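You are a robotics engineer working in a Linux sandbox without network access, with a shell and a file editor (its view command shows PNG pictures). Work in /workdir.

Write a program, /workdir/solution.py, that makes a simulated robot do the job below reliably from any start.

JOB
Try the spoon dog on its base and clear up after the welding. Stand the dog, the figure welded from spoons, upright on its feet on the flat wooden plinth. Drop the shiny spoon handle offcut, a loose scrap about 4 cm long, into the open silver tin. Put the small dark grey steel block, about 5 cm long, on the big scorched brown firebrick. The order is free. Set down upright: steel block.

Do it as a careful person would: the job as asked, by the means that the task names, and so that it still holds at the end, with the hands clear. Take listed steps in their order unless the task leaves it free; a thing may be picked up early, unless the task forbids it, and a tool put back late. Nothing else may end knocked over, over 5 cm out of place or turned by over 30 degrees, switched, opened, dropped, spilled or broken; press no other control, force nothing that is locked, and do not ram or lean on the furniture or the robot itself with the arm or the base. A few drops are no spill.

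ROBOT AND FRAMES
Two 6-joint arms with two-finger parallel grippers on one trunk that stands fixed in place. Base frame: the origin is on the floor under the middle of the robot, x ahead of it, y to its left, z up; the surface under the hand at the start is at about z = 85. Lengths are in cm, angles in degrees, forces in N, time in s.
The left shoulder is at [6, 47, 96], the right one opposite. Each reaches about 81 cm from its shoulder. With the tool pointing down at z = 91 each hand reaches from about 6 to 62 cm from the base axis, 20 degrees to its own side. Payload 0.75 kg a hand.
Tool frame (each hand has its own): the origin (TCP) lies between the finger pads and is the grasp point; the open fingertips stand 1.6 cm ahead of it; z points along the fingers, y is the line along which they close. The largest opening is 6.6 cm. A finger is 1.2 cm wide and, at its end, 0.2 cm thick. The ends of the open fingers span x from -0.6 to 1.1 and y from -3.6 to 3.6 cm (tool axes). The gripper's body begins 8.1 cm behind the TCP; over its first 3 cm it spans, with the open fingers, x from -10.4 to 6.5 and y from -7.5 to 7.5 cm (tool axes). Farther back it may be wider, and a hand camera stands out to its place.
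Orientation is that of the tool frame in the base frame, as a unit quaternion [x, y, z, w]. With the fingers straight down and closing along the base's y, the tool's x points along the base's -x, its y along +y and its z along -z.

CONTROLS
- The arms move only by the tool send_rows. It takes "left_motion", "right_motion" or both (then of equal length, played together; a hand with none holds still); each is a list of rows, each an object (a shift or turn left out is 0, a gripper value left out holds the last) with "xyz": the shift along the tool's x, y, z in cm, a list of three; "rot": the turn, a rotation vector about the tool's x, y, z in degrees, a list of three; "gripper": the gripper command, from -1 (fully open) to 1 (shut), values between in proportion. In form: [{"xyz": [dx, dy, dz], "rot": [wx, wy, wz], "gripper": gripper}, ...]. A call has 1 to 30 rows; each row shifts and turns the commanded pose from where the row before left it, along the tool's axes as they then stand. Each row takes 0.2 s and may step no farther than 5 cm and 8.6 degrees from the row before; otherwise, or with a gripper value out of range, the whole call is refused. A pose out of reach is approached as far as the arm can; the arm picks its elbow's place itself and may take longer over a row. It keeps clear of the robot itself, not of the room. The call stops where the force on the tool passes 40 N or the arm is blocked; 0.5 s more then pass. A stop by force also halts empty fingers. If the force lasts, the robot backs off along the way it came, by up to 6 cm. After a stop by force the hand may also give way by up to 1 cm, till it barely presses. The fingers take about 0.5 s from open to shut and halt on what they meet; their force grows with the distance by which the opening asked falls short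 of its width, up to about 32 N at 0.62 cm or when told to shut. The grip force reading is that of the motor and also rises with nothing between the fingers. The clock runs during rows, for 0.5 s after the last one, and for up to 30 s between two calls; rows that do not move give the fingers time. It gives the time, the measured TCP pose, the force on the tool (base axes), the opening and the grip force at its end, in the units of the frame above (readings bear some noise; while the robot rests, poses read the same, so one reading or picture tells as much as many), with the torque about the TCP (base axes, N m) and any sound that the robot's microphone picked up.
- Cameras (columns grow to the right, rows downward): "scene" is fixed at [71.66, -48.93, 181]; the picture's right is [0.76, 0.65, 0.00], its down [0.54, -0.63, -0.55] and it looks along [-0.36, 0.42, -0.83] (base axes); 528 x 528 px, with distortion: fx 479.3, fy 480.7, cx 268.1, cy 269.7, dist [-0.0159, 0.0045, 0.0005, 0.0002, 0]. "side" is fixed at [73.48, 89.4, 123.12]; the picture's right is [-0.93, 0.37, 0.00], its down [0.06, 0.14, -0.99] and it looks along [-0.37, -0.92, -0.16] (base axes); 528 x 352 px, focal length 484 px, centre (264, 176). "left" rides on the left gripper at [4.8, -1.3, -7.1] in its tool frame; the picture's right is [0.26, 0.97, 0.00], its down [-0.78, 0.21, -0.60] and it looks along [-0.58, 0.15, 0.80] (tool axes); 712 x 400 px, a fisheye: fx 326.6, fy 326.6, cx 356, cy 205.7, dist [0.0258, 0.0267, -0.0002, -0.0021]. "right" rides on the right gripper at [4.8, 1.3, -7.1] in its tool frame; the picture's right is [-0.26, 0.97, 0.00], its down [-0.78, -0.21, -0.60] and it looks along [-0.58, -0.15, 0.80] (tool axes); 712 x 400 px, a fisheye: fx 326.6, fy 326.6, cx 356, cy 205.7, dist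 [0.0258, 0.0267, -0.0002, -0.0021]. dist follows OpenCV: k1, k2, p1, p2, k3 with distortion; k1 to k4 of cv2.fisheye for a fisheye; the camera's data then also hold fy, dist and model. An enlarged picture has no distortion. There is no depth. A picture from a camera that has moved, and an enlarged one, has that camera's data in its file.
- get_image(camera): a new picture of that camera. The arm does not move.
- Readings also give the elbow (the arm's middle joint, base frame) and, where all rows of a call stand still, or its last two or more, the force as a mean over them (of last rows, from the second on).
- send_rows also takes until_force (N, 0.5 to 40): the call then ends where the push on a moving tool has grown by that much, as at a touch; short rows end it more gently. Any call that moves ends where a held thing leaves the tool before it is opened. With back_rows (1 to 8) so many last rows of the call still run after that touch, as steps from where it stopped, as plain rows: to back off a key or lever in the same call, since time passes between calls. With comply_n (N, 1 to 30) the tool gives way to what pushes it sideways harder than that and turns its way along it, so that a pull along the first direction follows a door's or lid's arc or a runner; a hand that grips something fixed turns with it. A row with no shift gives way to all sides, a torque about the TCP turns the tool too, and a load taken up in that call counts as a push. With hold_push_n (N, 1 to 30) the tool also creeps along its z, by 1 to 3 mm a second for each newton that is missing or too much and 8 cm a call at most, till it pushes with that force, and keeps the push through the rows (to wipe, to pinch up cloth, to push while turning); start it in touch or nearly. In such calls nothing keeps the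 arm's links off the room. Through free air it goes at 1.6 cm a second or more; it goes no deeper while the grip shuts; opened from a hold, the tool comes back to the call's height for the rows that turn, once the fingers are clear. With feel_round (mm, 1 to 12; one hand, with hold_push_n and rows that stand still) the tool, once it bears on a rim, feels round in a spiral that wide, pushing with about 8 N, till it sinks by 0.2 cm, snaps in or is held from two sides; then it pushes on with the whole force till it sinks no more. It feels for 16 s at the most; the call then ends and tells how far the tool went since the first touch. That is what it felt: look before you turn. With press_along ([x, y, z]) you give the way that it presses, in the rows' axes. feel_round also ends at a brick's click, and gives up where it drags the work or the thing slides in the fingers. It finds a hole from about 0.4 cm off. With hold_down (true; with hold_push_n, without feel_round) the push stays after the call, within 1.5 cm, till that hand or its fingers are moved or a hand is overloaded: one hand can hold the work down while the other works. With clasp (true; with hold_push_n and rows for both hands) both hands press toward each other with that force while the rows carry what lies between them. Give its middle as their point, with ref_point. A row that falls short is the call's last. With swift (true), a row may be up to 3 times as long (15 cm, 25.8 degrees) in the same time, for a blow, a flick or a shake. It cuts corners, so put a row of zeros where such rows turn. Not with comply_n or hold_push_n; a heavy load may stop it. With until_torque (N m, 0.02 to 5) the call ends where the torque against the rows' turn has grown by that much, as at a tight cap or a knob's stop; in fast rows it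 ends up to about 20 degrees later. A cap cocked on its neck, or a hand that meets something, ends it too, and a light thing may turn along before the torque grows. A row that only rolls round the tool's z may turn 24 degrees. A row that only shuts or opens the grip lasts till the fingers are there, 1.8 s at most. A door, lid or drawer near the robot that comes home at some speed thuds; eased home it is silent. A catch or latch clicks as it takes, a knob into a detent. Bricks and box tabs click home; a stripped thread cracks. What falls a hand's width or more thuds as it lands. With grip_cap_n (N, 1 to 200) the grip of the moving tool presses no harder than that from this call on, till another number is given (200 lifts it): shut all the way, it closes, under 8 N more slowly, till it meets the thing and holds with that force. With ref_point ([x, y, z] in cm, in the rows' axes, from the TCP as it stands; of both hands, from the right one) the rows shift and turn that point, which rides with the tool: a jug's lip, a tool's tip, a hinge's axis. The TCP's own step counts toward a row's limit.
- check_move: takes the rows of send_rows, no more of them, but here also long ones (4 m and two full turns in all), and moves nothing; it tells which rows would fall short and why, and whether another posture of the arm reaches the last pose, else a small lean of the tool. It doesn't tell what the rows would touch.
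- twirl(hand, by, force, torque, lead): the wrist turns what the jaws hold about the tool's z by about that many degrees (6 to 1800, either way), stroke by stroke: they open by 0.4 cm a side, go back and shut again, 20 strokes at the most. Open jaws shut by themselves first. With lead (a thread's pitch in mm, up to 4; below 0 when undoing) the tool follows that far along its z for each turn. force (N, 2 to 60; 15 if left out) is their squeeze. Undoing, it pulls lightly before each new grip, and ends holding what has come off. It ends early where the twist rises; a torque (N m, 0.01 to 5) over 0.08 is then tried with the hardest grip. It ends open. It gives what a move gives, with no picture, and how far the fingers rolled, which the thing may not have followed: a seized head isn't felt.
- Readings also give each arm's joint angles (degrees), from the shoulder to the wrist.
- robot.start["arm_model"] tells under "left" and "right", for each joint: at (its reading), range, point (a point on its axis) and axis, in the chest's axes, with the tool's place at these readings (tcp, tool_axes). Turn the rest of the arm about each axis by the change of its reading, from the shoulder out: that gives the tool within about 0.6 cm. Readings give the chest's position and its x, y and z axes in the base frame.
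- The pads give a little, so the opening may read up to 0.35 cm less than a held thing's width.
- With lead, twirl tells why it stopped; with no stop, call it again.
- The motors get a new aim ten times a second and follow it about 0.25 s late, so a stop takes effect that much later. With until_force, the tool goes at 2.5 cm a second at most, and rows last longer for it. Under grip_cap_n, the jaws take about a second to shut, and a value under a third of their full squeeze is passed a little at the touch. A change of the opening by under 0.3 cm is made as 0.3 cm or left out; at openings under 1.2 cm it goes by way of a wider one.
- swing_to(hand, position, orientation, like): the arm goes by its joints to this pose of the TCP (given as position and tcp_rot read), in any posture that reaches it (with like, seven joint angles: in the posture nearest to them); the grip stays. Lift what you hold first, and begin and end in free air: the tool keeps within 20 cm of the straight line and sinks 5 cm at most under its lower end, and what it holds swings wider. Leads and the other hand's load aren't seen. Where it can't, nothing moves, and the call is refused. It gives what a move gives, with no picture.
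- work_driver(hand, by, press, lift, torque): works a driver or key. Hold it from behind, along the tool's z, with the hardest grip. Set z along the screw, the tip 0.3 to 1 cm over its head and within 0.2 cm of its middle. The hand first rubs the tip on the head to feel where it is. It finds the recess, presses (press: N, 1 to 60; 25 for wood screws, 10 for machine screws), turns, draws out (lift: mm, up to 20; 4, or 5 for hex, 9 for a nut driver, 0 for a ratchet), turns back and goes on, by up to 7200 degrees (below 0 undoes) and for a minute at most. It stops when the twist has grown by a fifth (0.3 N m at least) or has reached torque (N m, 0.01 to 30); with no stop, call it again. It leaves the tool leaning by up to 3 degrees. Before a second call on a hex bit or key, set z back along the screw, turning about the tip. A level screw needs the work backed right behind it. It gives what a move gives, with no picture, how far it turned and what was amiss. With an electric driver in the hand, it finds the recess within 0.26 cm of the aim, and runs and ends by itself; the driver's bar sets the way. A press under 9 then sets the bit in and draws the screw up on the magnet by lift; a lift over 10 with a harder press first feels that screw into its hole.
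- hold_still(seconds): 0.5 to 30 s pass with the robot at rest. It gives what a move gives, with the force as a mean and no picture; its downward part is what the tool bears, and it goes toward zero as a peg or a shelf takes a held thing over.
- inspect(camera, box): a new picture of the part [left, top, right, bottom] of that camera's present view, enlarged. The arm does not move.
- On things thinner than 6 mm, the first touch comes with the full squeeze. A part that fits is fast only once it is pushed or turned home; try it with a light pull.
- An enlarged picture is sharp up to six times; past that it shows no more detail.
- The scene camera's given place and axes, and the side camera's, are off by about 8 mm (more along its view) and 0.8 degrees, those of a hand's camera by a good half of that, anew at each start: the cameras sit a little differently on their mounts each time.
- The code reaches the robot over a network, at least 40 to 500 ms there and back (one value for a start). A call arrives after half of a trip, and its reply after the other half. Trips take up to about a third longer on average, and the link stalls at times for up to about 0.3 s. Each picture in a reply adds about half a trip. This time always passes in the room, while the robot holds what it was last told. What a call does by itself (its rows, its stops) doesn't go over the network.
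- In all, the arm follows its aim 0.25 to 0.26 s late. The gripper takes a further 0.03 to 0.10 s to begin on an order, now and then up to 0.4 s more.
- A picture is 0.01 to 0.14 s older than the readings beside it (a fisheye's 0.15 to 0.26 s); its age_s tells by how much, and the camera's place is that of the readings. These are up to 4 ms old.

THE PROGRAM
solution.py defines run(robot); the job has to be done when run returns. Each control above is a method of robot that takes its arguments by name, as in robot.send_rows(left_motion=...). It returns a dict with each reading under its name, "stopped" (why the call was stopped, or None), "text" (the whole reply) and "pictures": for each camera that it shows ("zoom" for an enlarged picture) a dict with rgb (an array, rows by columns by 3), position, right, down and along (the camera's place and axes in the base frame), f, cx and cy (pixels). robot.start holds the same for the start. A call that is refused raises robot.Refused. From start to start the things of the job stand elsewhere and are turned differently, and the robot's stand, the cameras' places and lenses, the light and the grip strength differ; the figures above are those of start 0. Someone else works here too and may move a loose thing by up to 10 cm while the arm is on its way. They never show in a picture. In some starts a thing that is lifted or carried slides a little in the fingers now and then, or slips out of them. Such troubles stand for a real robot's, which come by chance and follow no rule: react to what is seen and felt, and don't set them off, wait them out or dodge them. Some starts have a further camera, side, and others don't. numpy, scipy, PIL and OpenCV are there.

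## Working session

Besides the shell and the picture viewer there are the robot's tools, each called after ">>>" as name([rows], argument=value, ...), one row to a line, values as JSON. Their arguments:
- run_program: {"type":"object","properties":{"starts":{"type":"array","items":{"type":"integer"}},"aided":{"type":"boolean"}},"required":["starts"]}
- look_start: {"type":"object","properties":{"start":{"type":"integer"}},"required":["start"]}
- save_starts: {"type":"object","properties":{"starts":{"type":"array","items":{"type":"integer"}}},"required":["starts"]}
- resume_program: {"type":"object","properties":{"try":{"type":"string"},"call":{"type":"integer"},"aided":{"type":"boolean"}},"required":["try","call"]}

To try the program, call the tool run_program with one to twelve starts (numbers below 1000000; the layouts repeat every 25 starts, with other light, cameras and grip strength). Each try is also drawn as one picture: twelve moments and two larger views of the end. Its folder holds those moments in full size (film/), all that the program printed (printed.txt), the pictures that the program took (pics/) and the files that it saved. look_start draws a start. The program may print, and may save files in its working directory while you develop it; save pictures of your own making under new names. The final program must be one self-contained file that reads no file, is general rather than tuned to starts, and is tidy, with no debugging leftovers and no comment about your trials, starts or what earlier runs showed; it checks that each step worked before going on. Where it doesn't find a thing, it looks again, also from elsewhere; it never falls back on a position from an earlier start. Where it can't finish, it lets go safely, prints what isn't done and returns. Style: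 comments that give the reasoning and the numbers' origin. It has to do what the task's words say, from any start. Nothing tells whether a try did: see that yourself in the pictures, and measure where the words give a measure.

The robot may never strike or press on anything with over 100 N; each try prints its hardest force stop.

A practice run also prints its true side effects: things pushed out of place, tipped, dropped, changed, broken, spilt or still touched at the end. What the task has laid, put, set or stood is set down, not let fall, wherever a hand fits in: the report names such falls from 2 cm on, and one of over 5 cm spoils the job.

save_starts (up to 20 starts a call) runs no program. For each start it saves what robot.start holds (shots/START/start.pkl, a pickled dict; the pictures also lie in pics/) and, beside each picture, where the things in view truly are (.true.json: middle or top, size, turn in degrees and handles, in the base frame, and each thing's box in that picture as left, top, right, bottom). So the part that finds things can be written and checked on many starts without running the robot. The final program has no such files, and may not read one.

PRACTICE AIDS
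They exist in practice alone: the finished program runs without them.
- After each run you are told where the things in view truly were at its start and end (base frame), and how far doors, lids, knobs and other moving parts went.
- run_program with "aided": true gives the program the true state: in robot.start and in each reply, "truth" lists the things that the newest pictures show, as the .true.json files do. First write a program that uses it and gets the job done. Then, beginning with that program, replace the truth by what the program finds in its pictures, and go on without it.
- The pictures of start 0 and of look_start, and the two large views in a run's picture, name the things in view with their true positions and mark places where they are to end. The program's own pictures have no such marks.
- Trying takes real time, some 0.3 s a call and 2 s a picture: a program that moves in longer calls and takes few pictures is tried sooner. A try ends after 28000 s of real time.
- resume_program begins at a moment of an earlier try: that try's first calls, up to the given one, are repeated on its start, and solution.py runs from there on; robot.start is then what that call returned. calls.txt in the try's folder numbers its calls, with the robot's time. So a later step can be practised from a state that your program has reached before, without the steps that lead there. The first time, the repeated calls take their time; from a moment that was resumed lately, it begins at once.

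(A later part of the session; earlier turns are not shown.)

>>> run_program(starts=[112,119,108,103,124,101], aided=true)

```text
start 112: the program ran to its end; ended at 234 s after 100 calls; force stops 0; side effects: none; picture: runs/027_start112/film.png
truly, at the start (base frame, cm): spoon dog middle [43.6, -12.2, 96.2], turned -152.0 degrees; wooden plinth middle [38.5, -37.5, 88.2], turned 9.0 degrees; spoon handle offcut middle [30.4, 9.5, 87.5], turned -112.0 degrees; quench tin middle [71.5, -19.4, 90.7], turned 23.0 degrees; steel block middle [26.5, -7.6, 88.2], turned 2.0 degrees; scorched firebrick middle [41.9, 6.8, 88.5], turned -90.0 degrees; bent spoon leg middle [32.9, 36.7, 91.1], turned -80.0 degrees; welding plate middle [38.8, -15.3, 86.0], turned -90.0 degrees; teaspoon middle [31.5, 51.0, 85.4], turned -90.0 degrees; teaspoon middle [39.9, 48.5, 85.4], turned -93.0 degrees; bent spoon leg middle [37.6, 29.5, 91.1], turned -110.0 degrees; teaspoon middle [44.6, 48.0, 85.4], turned -86.0 degrees; spoon handle middle [34.1, 62.5, 85.4], turned to 0.0 degrees (shut 0.0, open 90.0); spoon handle middle [39.2, 61.5, 85.4], turned to 0.0 degrees (shut 0.0, open 90.0); spoon handle middle [44.8, 61.5, 85.4], turned to 0.0 degrees (shut 0.0, open 90.0); earth clamp lever middle [26.3, 20.0, 89.8], turned to -1.0 degrees (shut 0.0, open 22.0)
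truly, at the end (base frame, cm): spoon dog middle [39.4, -37.4, 98.7], turned -170.0 degrees; wooden plinth middle [38.5, -37.5, 88.2], turned 9.0 degrees; spoon handle offcut middle [74.3, -18.4, 85.9], turned -42.0 degrees; quench tin middle [71.5, -19.4, 90.7], turned 23.0 degrees; steel block middle [43.7, 7.3, 91.1], turned 27.0 degrees; scorched firebrick middle [41.9, 6.8, 88.5], turned -90.0 degrees; bent spoon leg middle [32.9, 36.7, 91.1], turned -80.0 degrees; teaspoon middle [31.5, 51.0, 85.4], turned -90.0 degrees; teaspoon middle [39.9, 48.5, 85.4], turned -93.0 degrees; spoon handle middle [34.1, 62.5, 85.4], turned to 0.0 degrees (shut 0.0, open 90.0); bent spoon leg middle [37.6, 29.5, 91.1], turned -110.0 degrees; spoon handle middle [39.2, 61.5, 85.4], turned to 0.0 degrees (shut 0.0, open 90.0); teaspoon middle [44.6, 48.0, 85.4], turned -86.0 degrees; earth clamp lever middle [26.3, 20.0, 89.8], turned to -1.0 degrees (shut 0.0, open 22.0); spoon handle middle [44.8, 61.5, 85.4], turned to 0.0 degrees (shut 0.0, open 90.0); earth clamp middle [26.3, 19.6, 86.2], turned -90.0 degrees
truly, parts that move: spoon handle turns from 0 (shut) to 90 (open) degrees: 0 at the start, 0 to 0 on the way, 0 at the end; spoon handle turns from 0 (shut) to 90 (open) degrees: 0 at the start, 0 to 0 on the way, 0 at the end; spoon handle turns from 0 (shut) to 90 (open) degrees: 0 at the start, 0 to 0 on the way, 0 at the end; earth clamp lever turns from 0 (shut) to 22 (open) degrees: -1 at the start, -1 to -1 on the way, -1 at the end; lamp head turns from 0 (shut) to 60 (open) degrees: 0 at the start, 0 to 0 on the way, 0 at the end; lamp arm turns from 0 (shut) to 35 (open) degrees: 0 at the start, 0 to 0 on the way, 0 at the end; spoon handle turns from 0 (shut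) to 90 (open) degrees: 0 at the start, 0 to 0 on the way, 0 at the end
spoon dog to the plinth: done
steel block to the firebrick: done
offcut to the tin: done

start 119: the program ran to its end; ended at 264 s after 112 calls; force stops 0; side effects: none; picture: runs/027_start119/film.png
truly, at the start (base frame, cm): spoon dog middle [43.6, -12.2, 96.2], turned -152.0 degrees; wooden plinth middle [34.4, -31.5, 88.2], turned -175.0 degrees; spoon handle offcut middle [30.4, 9.5, 87.5], turned -112.0 degrees; quench tin middle [72.9, -20.3, 90.7], turned -173.0 degrees; steel block middle [26.8, -11.7, 88.2], turned 175.0 degrees; scorched firebrick middle [41.9, 6.8, 88.5], turned -90.0 degrees; bent spoon leg middle [32.9, 36.7, 91.1], turned -80.0 degrees; teaspoon middle [31.5, 51.0, 85.4], turned -90.0 degrees; teaspoon middle [39.9, 48.5, 85.4], turned -93.0 degrees; welding plate middle [38.8, -15.3, 86.0], turned -90.0 degrees; bent spoon leg middle [37.6, 29.5, 91.1], turned -110.0 degrees; teaspoon middle [44.6, 48.0, 85.4], turned -86.0 degrees; spoon handle middle [34.1, 62.5, 85.4], turned to 0.0 degrees (shut 0.0, open 90.0); spoon handle middle [39.2, 61.5, 85.4], turned to 0.0 degrees (shut 0.0, open 90.0); spoon handle middle [44.8, 61.5, 85.4], turned to 0.0 degrees (shut 0.0, open 90.0); earth clamp lever middle [26.3, 20.0, 89.8], turned to -1.0 degrees (shut 0.0, open 22.0)
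truly, at the end (base frame, cm): spoon dog middle [35.6, -31.1, 98.7], turned -175.0 degrees; wooden plinth middle [34.4, -31.5, 88.2], turned -175.0 degrees; spoon handle offcut middle [71.3, -20.5, 85.9], turned -118.0 degrees; quench tin middle [72.9, -20.3, 90.7], turned -173.0 degrees; steel block middle [44.0, 7.2, 91.1], turned -165.0 degrees; scorched firebrick middle [41.9, 6.8, 88.5], turned -90.0 degrees; bent spoon leg middle [32.9, 36.7, 91.1], turned -80.0 degrees; teaspoon middle [31.5, 51.0, 85.4], turned -90.0 degrees; teaspoon middle [39.9, 48.5, 85.4], turned -93.0 degrees; bent spoon leg middle [37.6, 29.5, 91.1], turned -110.0 degrees; spoon handle middle [34.1, 62.5, 85.4], turned to 0.0 degrees (shut 0.0, open 90.0); teaspoon middle [44.6, 48.0, 85.4], turned -86.0 degrees; earth clamp lever middle [26.3, 20.0, 89.8], turned to -1.0 degrees (shut 0.0, open 22.0); spoon handle middle [39.2, 61.5, 85.4], turned to 0.0 degrees (shut 0.0, open 90.0); earth clamp middle [26.3, 19.6, 86.2], turned -90.0 degrees; spoon handle middle [44.8, 61.5, 85.4], turned to 0.0 degrees (shut 0.0, open 90.0)
truly, parts that move: spoon handle turns from 0 (shut) to 90 (open) degrees: 0 at the start, 0 to 0 on the way, 0 at the end; spoon handle turns from 0 (shut) to 90 (open) degrees: 0 at the start, 0 to 0 on the way, 0 at the end; spoon handle turns from 0 (shut) to 90 (open) degrees: 0 at the start, 0 to 0 on the way, 0 at the end; earth clamp lever turns from 0 (shut) to 22 (open) degrees: -1 at the start, -1 to -1 on the way, -1 at the end; lamp head turns from 0 (shut) to 60 (open) degrees: 0 at the start, 0 to 0 on the way, 0 at the end; lamp arm turns from 0 (shut) to 35 (open) degrees: 0 at the start, 0 to 0 on the way, 0 at the end; spoon handle turns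 from 0 (shut) to 90 (open) degrees: 0 at the start, 0 to 0 on the way, 0 at the end
the right arm is stopped on its way
spoon dog to the plinth: done
steel block to the firebrick: done
offcut to the tin: done

start 108: the program ran to its end; ended at 316 s after 146 calls; force stops 0; side effects: none; picture: runs/027_start108/film.png
truly, at the start (base frame, cm): spoon dog middle [43.6, -2.2, 96.2], turned -152.0 degrees; wooden plinth middle [41.0, -22.6, 88.2], turned 178.0 degrees; spoon handle offcut middle [30.4, 19.5, 87.5], turned -112.0 degrees; quench tin middle [66.0, -6.9, 90.7], turned -19.0 degrees; steel block middle [25.6, 3.8, 88.2], turned 96.0 degrees; scorched firebrick middle [41.9, 16.8, 88.5], turned -90.0 degrees; earth clamp lever middle [26.3, 30.0, 89.8], turned to -1.0 degrees (shut 0.0, open 22.0); welding plate middle [38.8, -5.3, 86.0], turned -90.0 degrees; earth clamp middle [26.3, 29.6, 86.2], turned -90.0 degrees; bent spoon leg middle [37.6, 39.5, 91.1], turned -110.0 degrees; bent spoon leg middle [32.9, 46.7, 91.1], turned -80.0 degrees; pliers middle [49.8, 36.1, 85.8], turned 90.0 degrees
truly, at the end (base frame, cm): spoon dog middle [40.5, -20.6, 98.7], turned -167.0 degrees; wooden plinth middle [41.0, -22.6, 88.2], turned 178.0 degrees; spoon handle offcut middle [65.6, -4.7, 85.9], turned -155.0 degrees; quench tin middle [66.0, -6.9, 90.7], turned -19.0 degrees; steel block middle [44.0, 17.4, 91.1], turned 120.0 degrees; scorched firebrick middle [41.9, 16.8, 88.5], turned -90.0 degrees; bent spoon leg middle [32.9, 46.7, 91.1], turned -80.0 degrees; bent spoon leg middle [37.6, 39.5, 91.1], turned -110.0 degrees; earth clamp lever middle [26.3, 30.0, 89.8], turned to -1.0 degrees (shut 0.0, open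 22.0); earth clamp middle [26.3, 29.6, 86.2], turned -90.0 degrees; lamp arm middle [51.0, -70.4, 120.1], turned to 0.0 degrees (shut 0.0, open 35.0); lamp head middle [23.8, -56.7, 149.3], turned to 0.0 degrees (shut 0.0, open 60.0); pliers middle [49.8, 36.1, 85.8], turned 90.0 degrees; lamp button middle [48.6, -71.2, 86.6], slid to -0.0 (shut 0.0, open 0.4)
truly, parts that move: earth clamp lever turns from 0 (shut) to 22 (open) degrees: -1 at the start, -1 to -1 on the way, -1 at the end; spoon handle turns from 0 (shut) to 90 (open) degrees: 0 at the start, 0 to 0 on the way, 0 at the end; lamp arm turns from 0 (shut) to 35 (open) degrees: 0 at the start, 0 to 0 on the way, 0 at the end; top bench drawer slides from 0 (shut) to 380 (open) mm: 0 at the start, 0 to 0 on the way, 0 at the end; lamp button slides from 0 (shut) to 4 (open) mm: -0 at the start, -0 to -0 on the way, -0 at the end; lamp head turns from 0 (shut) to 60 (open) degrees: 0 at the start, 0 to 0 on the way, 0 at the end
the steel block is not where it was
spoon dog to the plinth: done
steel block to the firebrick: done
offcut to the tin: done

start 103: the program ran to its end; ended at 268 s after 96 calls; force stops 0; side effects: none; picture: runs/027_start103/film.png
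truly, at the start (base frame, cm): spoon dog middle [43.6, -12.2, 96.2], turned -152.0 degrees; wooden plinth middle [34.2, -37.9, 88.2], turned -6.0 degrees; spoon handle offcut middle [30.4, 9.5, 87.5], turned -112.0 degrees; quench tin middle [71.5, -13.1, 90.7], turned -126.0 degrees; steel block middle [26.4, -16.0, 88.2], turned 42.0 degrees; scorched firebrick middle [41.9, 6.8, 88.5], turned -90.0 degrees; bent spoon leg middle [32.9, 36.7, 91.1], turned -80.0 degrees; teaspoon middle [31.5, 51.0, 85.4], turned -90.0 degrees; teaspoon middle [39.9, 48.5, 85.4], turned -93.0 degrees; bent spoon leg middle [37.6, 29.5, 91.1], turned -110.0 degrees; teaspoon middle [44.6, 48.0, 85.4], turned -86.0 degrees; lamp arm middle [51.0, -80.4, 120.1], turned to 0.0 degrees (shut 0.0, open 35.0); spoon handle middle [34.1, 62.5, 85.4], turned to 0.0 degrees (shut 0.0, open 90.0); spoon handle middle [39.2, 61.5, 85.4], turned to 0.0 degrees (shut 0.0, open 90.0); spoon handle middle [44.8, 61.5, 85.4], turned to 0.0 degrees (shut 0.0, open 90.0); earth clamp lever middle [26.3, 20.0, 89.8], turned to -1.0 degrees (shut 0.0, open 22.0)
truly, at the end (base frame, cm): spoon dog middle [35.2, -38.0, 98.7], turned 176.0 degrees; wooden plinth middle [34.2, -37.9, 88.2], turned -6.0 degrees; spoon handle offcut middle [71.5, -11.3, 85.9], turned 112.0 degrees; quench tin middle [71.5, -13.1, 90.7], turned -126.0 degrees; steel block middle [43.9, 7.5, 91.1], turned 89.0 degrees; scorched firebrick middle [41.9, 6.8, 88.5], turned -90.0 degrees; bent spoon leg middle [32.9, 36.7, 91.1], turned -80.0 degrees; teaspoon middle [31.5, 51.0, 85.4], turned -90.0 degrees; bent spoon leg middle [37.6, 29.5, 91.1], turned -110.0 degrees; teaspoon middle [39.9, 48.5, 85.4], turned -93.0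 degrees; spoon handle middle [34.1, 62.5, 85.4], turned to 0.0 degrees (shut 0.0, open 90.0); earth clamp lever middle [26.3, 20.0, 89.8], turned to -1.0 degrees (shut 0.0, open 22.0); teaspoon middle [44.6, 48.0, 85.4], turned -86.0 degrees; spoon handle middle [39.2, 61.5, 85.4], turned to 0.0 degrees (shut 0.0, open 90.0); earth clamp middle [26.3, 19.6, 86.2], turned -90.0 degrees; spoon handle middle [44.8, 61.5, 85.4], turned to 0.0 degrees (shut 0.0, open 90.0)
truly, parts that move: lamp arm turns from 0 (shut) to 35 (open) degrees: 0 at the start, 0 to 0 on the way, 0 at the end; spoon handle turns from 0 (shut) to 90 (open) degrees: 0 at the start, 0 to 0 on the way, 0 at the end; spoon handle turns from 0 (shut) to 90 (open) degrees: 0 at the start, 0 to 0 on the way, 0 at the end; spoon handle turns from 0 (shut) to 90 (open) degrees: 0 at the start, 0 to 0 on the way, 0 at the end; earth clamp lever turns from 0 (shut) to 22 (open) degrees: -1 at the start, -1 to -1 on the way, -1 at the end; spoon handle turns from 0 (shut) to 90 (open) degrees: 0 at the start, 0 to 0 on the way, 0 at the end; tape hook slides from 0 (shut) to 70 (open) mm: -0 at the start, -0 to -0 on the way, -0 at the end
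spoon dog to the plinth: done
steel block to the firebrick: done
offcut to the tin: done

start 124: the program ran to its end; ended at 206 s after 93 calls; force stops 0; side effects: none; picture: runs/027_start124/film.png
truly, at the start (base frame, cm): spoon dog middle [43.6, 2.8, 96.2], turned -152.0 degrees; wooden plinth middle [38.5, -19.1, 88.2], turned 176.0 degrees; spoon handle offcut middle [30.4, 24.5, 87.5], turned -112.0 degrees; quench tin middle [70.0, 10.8, 90.7], turned -154.0 degrees; steel block middle [25.7, 8.5, 88.2], turned -89.0 degrees; scorched firebrick middle [41.9, 21.8, 88.5], turned -90.0 degrees; lamp arm middle [51.0, -65.4, 120.1], turned to 0.0 degrees (shut 0.0, open 35.0); earth clamp lever middle [26.3, 35.0, 89.8], turned to -1.0 degrees (shut 0.0, open 22.0); earth clamp middle [26.3, 34.6, 86.2], turned -90.0 degrees; lamp head middle [23.8, -51.7, 149.3], turned to 0.0 degrees (shut 0.0, open 60.0); bent spoon leg middle [37.6, 44.5, 91.1], turned -110.0 degrees; welding plate middle [38.8, -0.3, 86.0], turned -90.0 degrees; bent spoon leg middle [32.9, 51.7, 91.1], turned -80.0 degrees; lamp button middle [48.6, -66.2, 86.6], slid to -0.0 (shut 0.0, open 0.4); pliers middle [49.8, 41.1, 85.8], turned 90.0 degrees
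truly, at the end (base frame, cm): spoon dog middle [39.0, -17.5, 98.7], turned -168.0 degrees; wooden plinth middle [38.5, -19.1, 88.2], turned 176.0 degrees; spoon handle offcut middle [72.2, 10.1, 85.9], turned 129.0 degrees; quench tin middle [70.0, 10.8, 90.7], turned -154.0 degrees; steel block middle [43.7, 22.6, 91.1], turned -62.0 degrees; scorched firebrick middle [41.9, 21.8, 88.5], turned -90.0 degrees; earth clamp lever middle [26.3, 35.0, 89.8], turned to -1.0 degrees (shut 0.0, open 22.0); bent spoon leg middle [32.9, 51.7, 91.1], turned -80.0 degrees; bent spoon leg middle [37.6, 44.5, 91.1], turned -110.0 degrees; earth clamp middle [26.3, 34.6, 86.2], turned -90.0 degrees; lamp arm middle [51.0, -65.4, 120.1], turned to 0.0 degrees (shut 0.0, open 35.0); lamp head middle [23.8, -51.7, 149.3], turned to 0.0 degrees (shut 0.0, open 60.0); pliers middle [49.8, 41.1, 85.8], turned 90.0 degrees; lamp button middle [48.6, -66.2, 86.6], slid to -0.0 (shut 0.0, open 0.4)
truly, parts that move: lamp arm turns from 0 (shut) to 35 (open) degrees: 0 at the start, 0 to 0 on the way, 0 at the end; earth clamp lever turns from 0 (shut) to 22 (open) degrees: -1 at the start, -1 to -1 on the way, -1 at the end; lamp head turns from 0 (shut) to 60 (open) degrees: 0 at the start, 0 to 0 on the way, 0 at the end; lamp button slides from 0 (shut) to 4 (open) mm: -0 at the start, -0 to -0 on the way, -0 at the end; spoon handle turns from 0 (shut) to 90 (open) degrees: 0 at the start, 0 to 0 on the way, 0 at the end; top bench drawer slides from 0 (shut) to 380 (open) mm: 0 at the start, 0 to 0 on the way, 0 at the end; tape hook slides from 0 (shut) to 70 (open) mm: -0 at the start, -0 to -0 on the way, -0 at the end
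spoon dog to the plinth: done
steel block to the firebrick: done
offcut to the tin: done

start 101: the program ran to its end; ended at 220 s after 98 calls; force stops 0; side effects: none; picture: runs/027_start101/film.png
truly, at the start (base frame, cm): spoon dog middle [48.6, 12.8, 96.2], turned -152.0 degrees; wooden plinth middle [43.1, -11.9, 88.2], turned 17.0 degrees; spoon handle offcut middle [35.4, 34.5, 87.5], turned -112.0 degrees; quench tin middle [72.6, 13.8, 90.7], turned -92.0 degrees; steel block middle [31.3, 9.8, 88.2], turned 129.0 degrees; scorched firebrick middle [46.9, 31.8, 88.5], turned -90.0 degrees; lamp arm middle [56.0, -55.4, 120.1], turned to 0.0 degrees (shut 0.0, open 35.0); lamp head middle [28.8, -41.7, 149.3], turned to 0.0 degrees (shut 0.0, open 60.0); welding plate middle [43.8, 9.7, 86.0], turned -90.0 degrees; earth clamp lever middle [31.3, 45.0, 89.8], turned to -1.0 degrees (shut 0.0, open 22.0); lamp button middle [53.6, -56.2, 86.6], slid to -0.0 (shut 0.0, open 0.4); earth clamp middle [31.3, 44.6, 86.2], turned -90.0 degrees; bent spoon leg middle [42.6, 54.5, 91.1], turned -110.0 degrees
truly, at the end (base frame, cm): spoon dog middle [44.0, -11.2, 98.7], turned -154.0 degrees; wooden plinth middle [43.1, -11.9, 88.2], turned 17.0 degrees; spoon handle offcut middle [73.0, 11.8, 85.9], turned 133.0 degrees; quench tin middle [72.6, 13.8, 90.7], turned -92.0 degrees; steel block middle [48.8, 32.3, 91.1], turned 165.0 degrees; scorched firebrick middle [46.9, 31.8, 88.5], turned -90.0 degrees; earth clamp lever middle [31.3, 45.0, 89.8], turned to -1.0 degrees (shut 0.0, open 22.0); earth clamp middle [31.3, 44.6, 86.2], turned -90.0 degrees; bent spoon leg middle [42.6, 54.5, 91.1], turned -110.0 degrees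; bent spoon leg middle [37.9, 61.7, 91.1], turned -80.0 degrees; lamp arm middle [56.0, -55.4, 120.1], turned to 0.0 degrees (shut 0.0, open 35.0); lamp head middle [28.8, -41.7, 149.3], turned to 0.0 degrees (shut 0.0, open 60.0); lamp button middle [53.6, -56.2, 86.6], slid to -0.0 (shut 0.0, open 0.4); pliers middle [54.8, 51.1, 85.8], turned 90.0 degrees; teaspoon middle [36.5, 76.0, 85.4], turned -90.0 degrees
truly, parts that move: lamp arm turns from 0 (shut) to 35 (open) degrees: 0 at the start, 0 to 0 on the way, 0 at the end; lamp head turns from 0 (shut) to 60 (open) degrees: 0 at the start, 0 to 0 on the way, 0 at the end; earth clamp lever turns from 0 (shut) to 22 (open) degrees: -1 at the start, -1 to -1 on the way, -1 at the end; lamp button slides from 0 (shut) to 4 (open) mm: -0 at the start, -0 to -0 on the way, -0 at the end; top bench drawer slides from 0 (shut) to 380 (open) mm: 0 at the start, 0 to 0 on the way, 0 at the end; tape hook slides from 0 (shut) to 70 (open) mm: -0 at the start, -0 to -0 on the way, -0 at the end
spoon dog to the plinth: done
steel block to the firebrick: done
offcut to the tin: done
```

```bash
cd /workdir && ls && wc -l src/*.py && cat dev/sum.sh && ls runs | tail -5 && ls runs/027*
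```

```text
build.sh
dev
pics
runs
shots
solution.py
src
src_v1
src_v2
start0
view
  144 src/a_geometry.py
  214 src/b_shapes.py
  274 src/c_vision.py
  224 src/d_arm.py
  355 src/e_room.py
  232 src/f_plans.py
  349 src/g_job.py
 1792 total
#!/bin/bash
# compact digest of runs: dev/sum.sh 020
for d in /workdir/runs/$1_start*; do echo "== $(basename $d)"; sed 's/  */ /g' $d/out.txt | grep -E "${2:-PLAN|TROUBLE|STOP|NO FIX|False|NONE|Error|Traceback|end t|fingers.*pitch.*tilt ([2-9]|[1-9][0-9]+)$}" | grep -v "fingers 0\.[01].* NONE.*85\.[0-9]" | cut -c1-${3:-150} | head -${4:-30}; done
027_start103
027_start108
027_start112
027_start119
027_start124
runs/027_start101:
calls.txt
film
film.png
out.txt
pics
printed.txt
rec.pkl
solution.py

runs/027_start103:
calls.txt
film
film.png
out.txt
pics
printed.txt
rec.pkl
solution.py

runs/027_start108:
calls.txt
film
film.png
out.txt
pics
printed.txt
rec.pkl
solution.py

runs/027_start112:
calls.txt
film
film.png
out.txt
pics
printed.txt
rec.pkl
solution.py

runs/027_start119:
calls.txt
film
film.png
out.txt
pics
printed.txt
rec.pkl
solution.py

runs/027_start124:
calls.txt
film
film.png
out.txt
pics
printed.txt
rec.pkl
solution.py
```

```bash
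cd /workdir && cat src/a_geometry.py src/b_shapes.py
```

```text
import copy
from collections import namedtuple
from itertools import permutations, product

import cv2
import numpy as np
from scipy.sparse import csr_matrix
from scipy.sparse.csgraph import dijkstra
from scipy.spatial import ConvexHull, cKDTree
from scipy.spatial.transform import Rotation

# ------------------------------------------------------------------ geometry
# Lengths are in cm. A pose is a 4 x 4 matrix. A "twist" is a small shift and a
# small turn (rotation vector, radians) along the base's axes.

X, Y, Z = np.eye(3)


def unit(v):
    return v / np.linalg.norm(v, axis=-1, keepdims=True).clip(1e-9)


def turn(axis, degrees):
    return cv2.Rodrigues(np.radians(degrees) * np.asarray(axis, float))[0]


def pose(position=(0, 0, 0), axes=np.eye(3)):
    T = np.eye(4)
    T[:3, :3], T[:3, 3] = axes, position
    return T


def shifted(T, shift):
    return pose(T[:3, 3] + shift, T[:3, :3])


def apply(T, points):
    return np.asarray(points, float) @ T[:3, :3].T + T[:3, 3]


def inverse(T):
    return np.linalg.inv(T)


def heading(T):
    return np.degrees(np.arctan2(T[1, 0], T[0, 0]))


def lean(T):
    return np.degrees(np.arccos(min(T[2, 2], 1)))


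def twisted(T, twist):
    """The pose T, turned about its own origin and shifted."""
    return pose(T[:3, 3] + twist[:3], cv2.Rodrigues(np.array(twist[3:], float))[0] @ T[:3, :3])


def twist_between(A, B):
    """The twist that takes pose A to pose B."""
    return np.r_[B[:3, 3] - A[:3, 3], Rotation.from_matrix(B[:3, :3] @ A[:3, :3].T).as_rotvec()]


def apart(A, B):
    """Distance (cm) and angle (degrees) between two poses."""
    twist = twist_between(A, B)
    return np.linalg.norm(twist[:3]), np.degrees(np.linalg.norm(twist[3:]))


def line(A, B, step=1.0, degrees=3.0):
    """Poses along the straight way from A (left out) to B."""
    distance, angle = apart(A, B)
    count = int(max(1, np.ceil(distance / step), np.ceil(angle / degrees)))
    twist = twist_between(A, B)
    return [twisted(A, twist * (k + 1) / count) for k in range(count)]


class View:
    """A picture and its camera; frame is the camera's pose (right, down, along)."""

    def __init__(self, picture):
        self.rgb = np.ascontiguousarray(picture["rgb"])
        u, _, vt = np.linalg.svd(np.column_stack([picture[k] for k in ("right", "down", "along")]))
        self.frame = pose(picture["position"], u @ vt)
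        self.focal = np.array([picture["f"], picture.get("fy", picture["f"])], float)
        self.centre = np.array([picture["cx"], picture["cy"]], float)
        self.lens = picture.get("model")
        self.dist = np.array(picture.get("dist", np.zeros(5)), float)
        # The tone has two channels, brightness and warmth (red over blue). In logarithms a
        # contrast is the same in light and in shade; the 30 keeps the grain of the blacks
        # from counting. Warmth is faint and grainy, so it is doubled and smoothed more.
        logs = np.log(self.rgb.astype(np.float32) + 30)
        self.tone = np.dstack([cv2.GaussianBlur(logs.mean(2), (0, 0), 0.7),
                               cv2.GaussianBlur(2 * (logs[..., 0] - logs[..., 2]), (0, 0), 1.3)])
        self.open = np.ones(self.rgb.shape[:2], np.uint8)  # 0 where the robot hides the room
        self.shrunk = {}

    @property
    def eye(self):
        return self.frame[:3, 3]

    def at(self, frame):
        """The same picture, taken from a corrected place."""
        other = copy.copy(self)
        other.frame = frame
        return other

    def without(self, hulls, margin=2):
        """The same picture, with convex bodies (each a set of points) counted as unseen."""
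        other = copy.copy(self)
        hidden = np.zeros_like(self.open)
        for points in hulls:
            cv2.fillConvexPoly(hidden, cv2.convexHull(self.project(points).astype(np.int32)), 1)
        other.open = self.open & (1 - cv2.dilate(hidden, np.ones((2 * margin + 1,) * 2)))
        return other

    def project(self, points):
        q = (np.asarray(points, float) - self.eye) @ self.frame[:3, :3]
        k = self.dist
        if self.lens == "fisheye":
            r = np.hypot(q[..., 0], q[..., 1]) + 1e-9
            angle = np.arctan2(r, q[..., 2])
            a2 = np.minimum(angle, 1.5) ** 2
            xy = q[..., :2] * (angle * (1 + a2 * (k[0] + a2 * (k[1] + a2 * (k[2] + a2 * k[3])))) / r)[..., None]
        else:
            xy = q[..., :2] / np.maximum(q[..., 2:], 1e-3)
            if self.lens == "radial":
                x, y = xy[..., 0], xy[..., 1]
                r2 = np.minimum(x * x + y * y, 1.5)
                gain = 1 + r2 * (k[0] + r2 * (k[1] + r2 * k[4]))
                xy = np.stack([x * gain + 2 * k[2] * x * y + k[3] * (r2 + 2 * x * x),
                               y * gain + 2 * k[3] * x * y + k[2] * (r2 + 2 * y * y)], -1)
        return (xy * self.focal + self.centre).clip(-1e4, 1e4)

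    def sample(self, image, uv):
        """Values of a picture-sized array at the pixels uv (0 outside the picture)."""
        flat = uv.reshape(-1, uv.shape[-2], 2).astype(np.float32)
        values = cv2.remap(image, flat[..., 0], flat[..., 1], cv2.INTER_LINEAR)
        return values.reshape(uv.shape[:-1] + image.shape[2:])

    def shows(self, uv):
        height, width = self.open.shape
        within = (uv > 4).all(-1) & (uv[..., 0] < width - 5) & (uv[..., 1] < height - 5)
        return within & (self.sample(self.open, uv) > 0)

# -------------------------------------------------------------------- shapes
# Shapes and sizes were measured in enlarged pictures; where a thing stands is always
# looked up anew. A shape's frame has its origin under its middle, x along its length.
# An edge is a row of nine numbers: a point, its direction, and a face's normal (the
# edge shows where that face does; zero for an edge that shows from everywhere).

BENCH, PLATE_TOP = 85.0, 87.0  # the welding plate is 2 cm thick


def outline(corners, step, closed=False, facing=(0, 0, 0)):
    """Edges about step apart along a chain of points."""
    P = np.asarray(corners, float)
    P = np.vstack([P, P[:1]]) if closed else P
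    run = np.r_[0, np.cumsum(np.linalg.norm(np.diff(P, axis=0), axis=1))]
    count = max(1, int(round(run[-1] / step)))
    at = (np.arange(count) + 0.5) * run[-1] / count
    i = np.searchsorted(run, at) - 1
    along = unit(P[i + 1] - P[i])
    return np.hstack([P[i] + along * (at - run[i])[:, None], along, np.tile(facing, (count, 1))])


def oval(heel, tip, across, egg=0.0):
    """The rim of a spoon's bowl, which narrows toward the tip; with egg = 0 an ellipse."""
    heel, tip, a = np.array(heel), np.array(tip), np.linspace(0, 2 * np.pi, 72, endpoint=False)
    return (heel + tip) / 2 + np.outer(np.cos(a), tip - heel) / 2 + np.outer(np.sin(a) * (1 - egg * np.cos(a)), across)


def ring(x, y, z, radius):
    return oval((x - radius, y, z), (x + radius, y, z), (0, radius, 0))


def strip(nodes, step):
    """Both edges of a flat handle given by nodes (x, y, z, half width along y)."""
    nodes = np.array(nodes, float)
    return np.vstack([outline(nodes[:, :3] + side * nodes[:, 3:] * Y, step) for side in (-1, 1)])


def mirrored(edges):
    return np.vstack([edges, edges * np.tile([1, -1, 1], edges.shape[1] // 3)])


def rectangle(length, width):
    return np.array([(-1, -1), (1, -1), (1, 1), (-1, 1)]) * [length / 2, width / 2]


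def prism(corners, height, step):
    """The edges of a slab with these corners (anticlockwise)."""
    foot = np.c_[corners, np.zeros(len(corners))]
    edges = []
    for a, b in zip(foot, np.roll(foot, -1, 0)):
        out = unit(np.cross(b - a, Z))
        edges += [outline([a + height * Z, b + height * Z], step), outline([a, b], step, facing=out)]
        edges += [outline([c, c + height * Z], 2 * step, facing=out) for c in (a, b)]
    return np.vstack(edges)


def depth_in(corners, points):
    """How far inside the corners' convex hull the points lie, seen from above."""
    hull = cv2.convexHull(np.asarray(corners)[:, :2].astype(np.float32))[:, 0]
    inward = unit(np.roll(hull, -1, 0) - hull)[:, ::-1] * [-1, 1]
    return (np.asarray(points)[..., :2] @ inward.T - (hull * inward).sum(1)).min(-1)


def filled(corners, z, step):
    """Points all over a convex polygon."""
    P = np.asarray(corners, float)[:, :2]
    grid = np.stack(np.meshgrid(*[np.arange(a + step / 2, b, step) for a, b in zip(P.min(0), P.max(0))]), -1)
    inner = grid.reshape(-1, 2)[depth_in(P, grid.reshape(-1, 2)) > 0]
    return np.c_[inner, np.full(len(inner), z)]


def border(corners, z, margin, step):
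    """Points round a polygon, margin outside it (inside it for a negative margin)."""
    edges = outline(np.c_[corners, np.full(len(corners), z)], step, closed=True)
    return edges[:, :3] + margin * np.cross(edges[:, 3:6], Z)


def carried(T, edges):
    return np.hstack([apply(T, edges[:, :3]), edges[:, 3:6] @ T[:3, :3].T, edges[:, 6:] @ T[:3, :3].T])


Rest = namedtuple("Rest", "frame look")  # a way to lie: the thing's pose in the level frame of its look


class Shape:
    """What a thing looks like and what room it takes.

    parts: convex sets of points that together make up the thing.
    cell: the grid of the search. headings: the range in which to seek.
    enough: the score from which a match is believed.
    cue: a quality in which the thing differs from what is round it, by how much, and
    from which height up.
    """

    def __init__(self, name, edges, parts, cell, headings, enough, cue=None):
        self.name, self.edges, self.parts = name, edges, parts
        self.cell, self.headings, self.enough, self.cue = cell, headings, enough, cue
        self.rests = [Rest(np.eye(4), self)]
        corners = np.vstack(parts)
        self.soles = corners[corners[:, 2] < 0.25]
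        self.radius, self.height = np.hypot(*corners[:, :2].T).max(), corners[:, 2].max()
        self.footprint = cv2.convexHull(corners[:, :2].astype(np.float32))[:, 0].astype(float)
        self.body = np.vstack([edges[:, :3]] + [filled(p, p[:, 2].max(), 1.0) for p in parts])
        outermost = corners[ConvexHull(corners, qhull_options="QJ").vertices]
        self.outermost = outermost[np.unique(np.round(outermost / (self.radius / 6)), axis=0, return_index=True)[1]]
        # Any long edge in the room matches one side of a small thing, but it runs on past the ends.
        length, width = self.footprint.max(0)
        self.beyond = [outline([(end * (length + 0.5), y, z), (end * (length + 2.5), y, z)], 0.3)
                       for end in (-1, 1) for y in np.linspace(-width, width, 5) for z in (0, self.height)
                       if self.radius < 4]

    def may_lie(self, down, look=None):
        """Add the rest in which this direction of the thing points down."""
        down = unit(np.array(down, float))
        axes = turn(unit(np.cross(down, -Z)), np.degrees(np.arccos(-down[2])))
        corners = np.vstack(self.parts) @ axes.T
        frame = pose(-np.r_[(corners.min(0) + corners.max(0))[:2] / 2, corners[:, 2].min()], axes)
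        self.rests.append(Rest(frame, look or Shape(
            self.name, carried(frame, self.edges), [apply(frame, part) for part in self.parts],
            self.cell, self.headings, self.enough, self.cue)))

    def rest(self, T):
        """The rest that is nearest to the pose T."""
        return max(self.rests, key=lambda rest: rest.frame[2, :3] @ T[2, :3])

    def resting(self, T, floor):
        """The pose under T in which the thing would lie on a floor at this height."""
        frame = self.rest(T).frame
        level = T @ inverse(frame)
        return pose(np.r_[level[:2, 3], floor], turn(Z, heading(level))) @ frame


def slab(name, corners, height, cell, headings, enough, cue):
    solid = np.vstack([np.c_[corners, np.full(len(corners), z)] for z in (0, height)])
    return Shape(name, prism(corners, height, 2.5 * cell), [solid], cell, headings, enough, cue)


def dome(rim, bulge):
    return np.vstack([rim[::4], (rim[::4] + rim.mean(0)) / 2 + bulge])


def lengths(nodes):
    """The straight lengths of a handle, as parts."""
    ends = [np.array([(x, y - w, z), (x, y + w, z)]) for x, y, z, w in nodes]
    return [np.vstack(pair) for pair in zip(ends, ends[1:])]


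# The dog stands on the rims of two spoon bowls; head and ears are three more.
FOOT = oval((-8.6, 3.0, 0), (-1.79, 3.22, 0), (0.27, 2.04, 0), 0.16)
HEAD = oval((4.89, 0, 11.74), (12.13, 0, 11.14), (0, 2.13, 0), 0.17)
EAR = oval((5.83, 1.28, 12.35), (5.21, 2.53, 16.75), (0.07, 1.36, -0.38), 0.23)
LEG = [(-8.76, 2.65, 0.44, 0.28), (-10.12, 2.41, 2.31, 0.15), (-7.37, 1.61, 7.96, 0.67),
       (-8.76, 1.17, 10.72, 0.81), (-9.39, 1.01, 12.04, 0.42)]
BACK = [(-8.75, 0, 10.59, 0.38), (-7.67, 0, 10.58, 0.67), (-3.07, 0, 10.11, 0.42),
        (2.46, 0, 9.43, 0.24), (3.74, 0, 10.23, 0.29), (4.76, 0, 11.77, 0.28)]
TAIL = [(-9.62, 0, 10.71, 0.13), (-10.96, 0, 12.46, 0.2), (-11.69, 0, 14.43, 0.49),
        (-11.93, 0, 16.63, 0.84), (-12.04, 0, 18.24, 0.54)]
DOG = Shape("spoon dog",
            np.vstack([mirrored(np.vstack([outline(FOOT, 0.6, True), outline(EAR, 0.6, True), strip(LEG, 0.6)])),
                       outline(HEAD, 0.6, True), strip(BACK, 0.6), strip(TAIL, 0.6)]),
            [part * [1, side, 1] for part in [dome(FOOT, 0.9 * Z), dome(EAR, -0.6 * X)] + lengths(LEG)
             for side in (-1, 1)] + [dome(HEAD, 0.9 * Z)] + lengths(BACK) + lengths(TAIL),
            cell=0.25, headings=(0, 360), enough=0.33)

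# The offcut is an arch on its two ends. It glints all over, with plain metal round it.
ARCH = [(-2.18, 0, 0.03, 0.24), (-1.3, 0, 0.66, 0.53), (-0.3, 0, 0.99, 0.57), (1, 0, 0.68, 0.5), (2.1, 0, 0.2, 0.34)]
OFFCUT = Shape("offcut",
               np.vstack([strip(ARCH, 0.22)] + [outline([(x, -w, z), (x, w, z)], 0.22) for x, _, z, w in ARCH[::4]]),
               [np.vstack(lengths(ARCH))], cell=0.12, headings=(0, 360), enough=0.5, cue=("busy", 0.4, 0))

BLOCK = slab("steel block", rectangle(5, 2), 2.4, 0.15, (0, 180), 0.44, ("dark", 0.5, 0))
PLINTH = slab("plinth", rectangle(26, 13), 2.5, 0.35, (0, 180), 0.72, ("warm", 0.8, 0))
BRICK = slab("firebrick", [(-12.24, -1.97), (7.56, -9.42), (12.86, 4.5), (-0.27, 9.54)], 2.87,
             0.35, (0, 360), 0.4, ("warm", 0.25, 2.8))

# How things lie after a fall: the faces of their hulls that are stable under their weight.
for way_down in ((0.62, 0, -0.78), (-0.1, 0.98, 0.17), (-0.1, -0.98, 0.17)):  # on its nose or a side
    DOG.may_lie(way_down)
for way_down in ((0.23, 0, 0.97), (0, 0.98, -0.2)):  # upside down or on edge
    OFFCUT.may_lie(way_down)
BLOCK.may_lie(Y, slab(BLOCK.name, rectangle(5, 2.4), 2, BLOCK.cell, BLOCK.headings, BLOCK.enough, BLOCK.cue))

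TIN_RADIUS, TIN_HEIGHT = 5.0, 11.5
TIN = Shape("tin", outline(ring(0, 0, TIN_HEIGHT, TIN_RADIUS - 0.1), 0.6, True),
            [np.vstack([ring(0, 0, z, TIN_RADIUS)[::3] for z in (0, TIN_HEIGHT)])],
            cell=0.25, headings=(0, 1), enough=0.55)

# The plate's frame lies in its top. It has eight bolt holes and lies about square to the robot.
PLATE_CORNERS = rectangle(30.9, 57.4)
HOLES = [(x, y) for x in (-13.95, 13.8) for y in (-23.33, -8.0, 6.5, 20.6)]
PLATE = Shape("welding plate",
              np.vstack([outline(ring(x, y, 0, 0.8), 0.45, True) for x, y in HOLES]
                        + [prism(PLATE_CORNERS, 2, 1.3) - [0, 0, 2, 0, 0, 0, 0, 0, 0]]),
              [np.c_[PLATE_CORNERS, np.zeros(4)]], cell=0.25, headings=(-20, 20), enough=0.35)


def finger_edges(gap):
    """The fingers' outline as a hand camera sees it: tip, inner and outer edge (tool frame)."""
    one = np.vstack([outline([(0.88, 0, 1.62), (-0.08, 0, 1.62)], 0.14),
                     outline([(-0.08, 0, 1.62), (-1.76, 0.46, -3)], 0.2),
                     outline([(0.88, 0.2, 1.62), (1.6, 1.75, -2)], 0.17)])
    one[:, 1] += gap / 2
    return mirrored(one)


def finger_parts(gap):
    """Each finger as two convex parts, a wedge and the knuckle on its camera side."""
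    wedge = [(x, y, 1.62) for x in (-0.08, 0.88) for y in (0, 0.2)]
    wedge += [(x, y, -7) for x in (-3.2, 2.6) for y in (0.85, 3.9)]
    knuckle = np.vstack([oval((1.0, y, -5.4), (3.45, y, -5.4), (0, 0, 1.25))[::6] for y in (0.65, 2.8)])
    knuckle = np.vstack([knuckle, [(1.9, 0.55, -3.6), (1.9, 2.6, -3.6)]])
    return [(part + gap / 2 * Y) * [1, side, 1] for part in (np.array(wedge), knuckle) for side in (-1, 1)]
```

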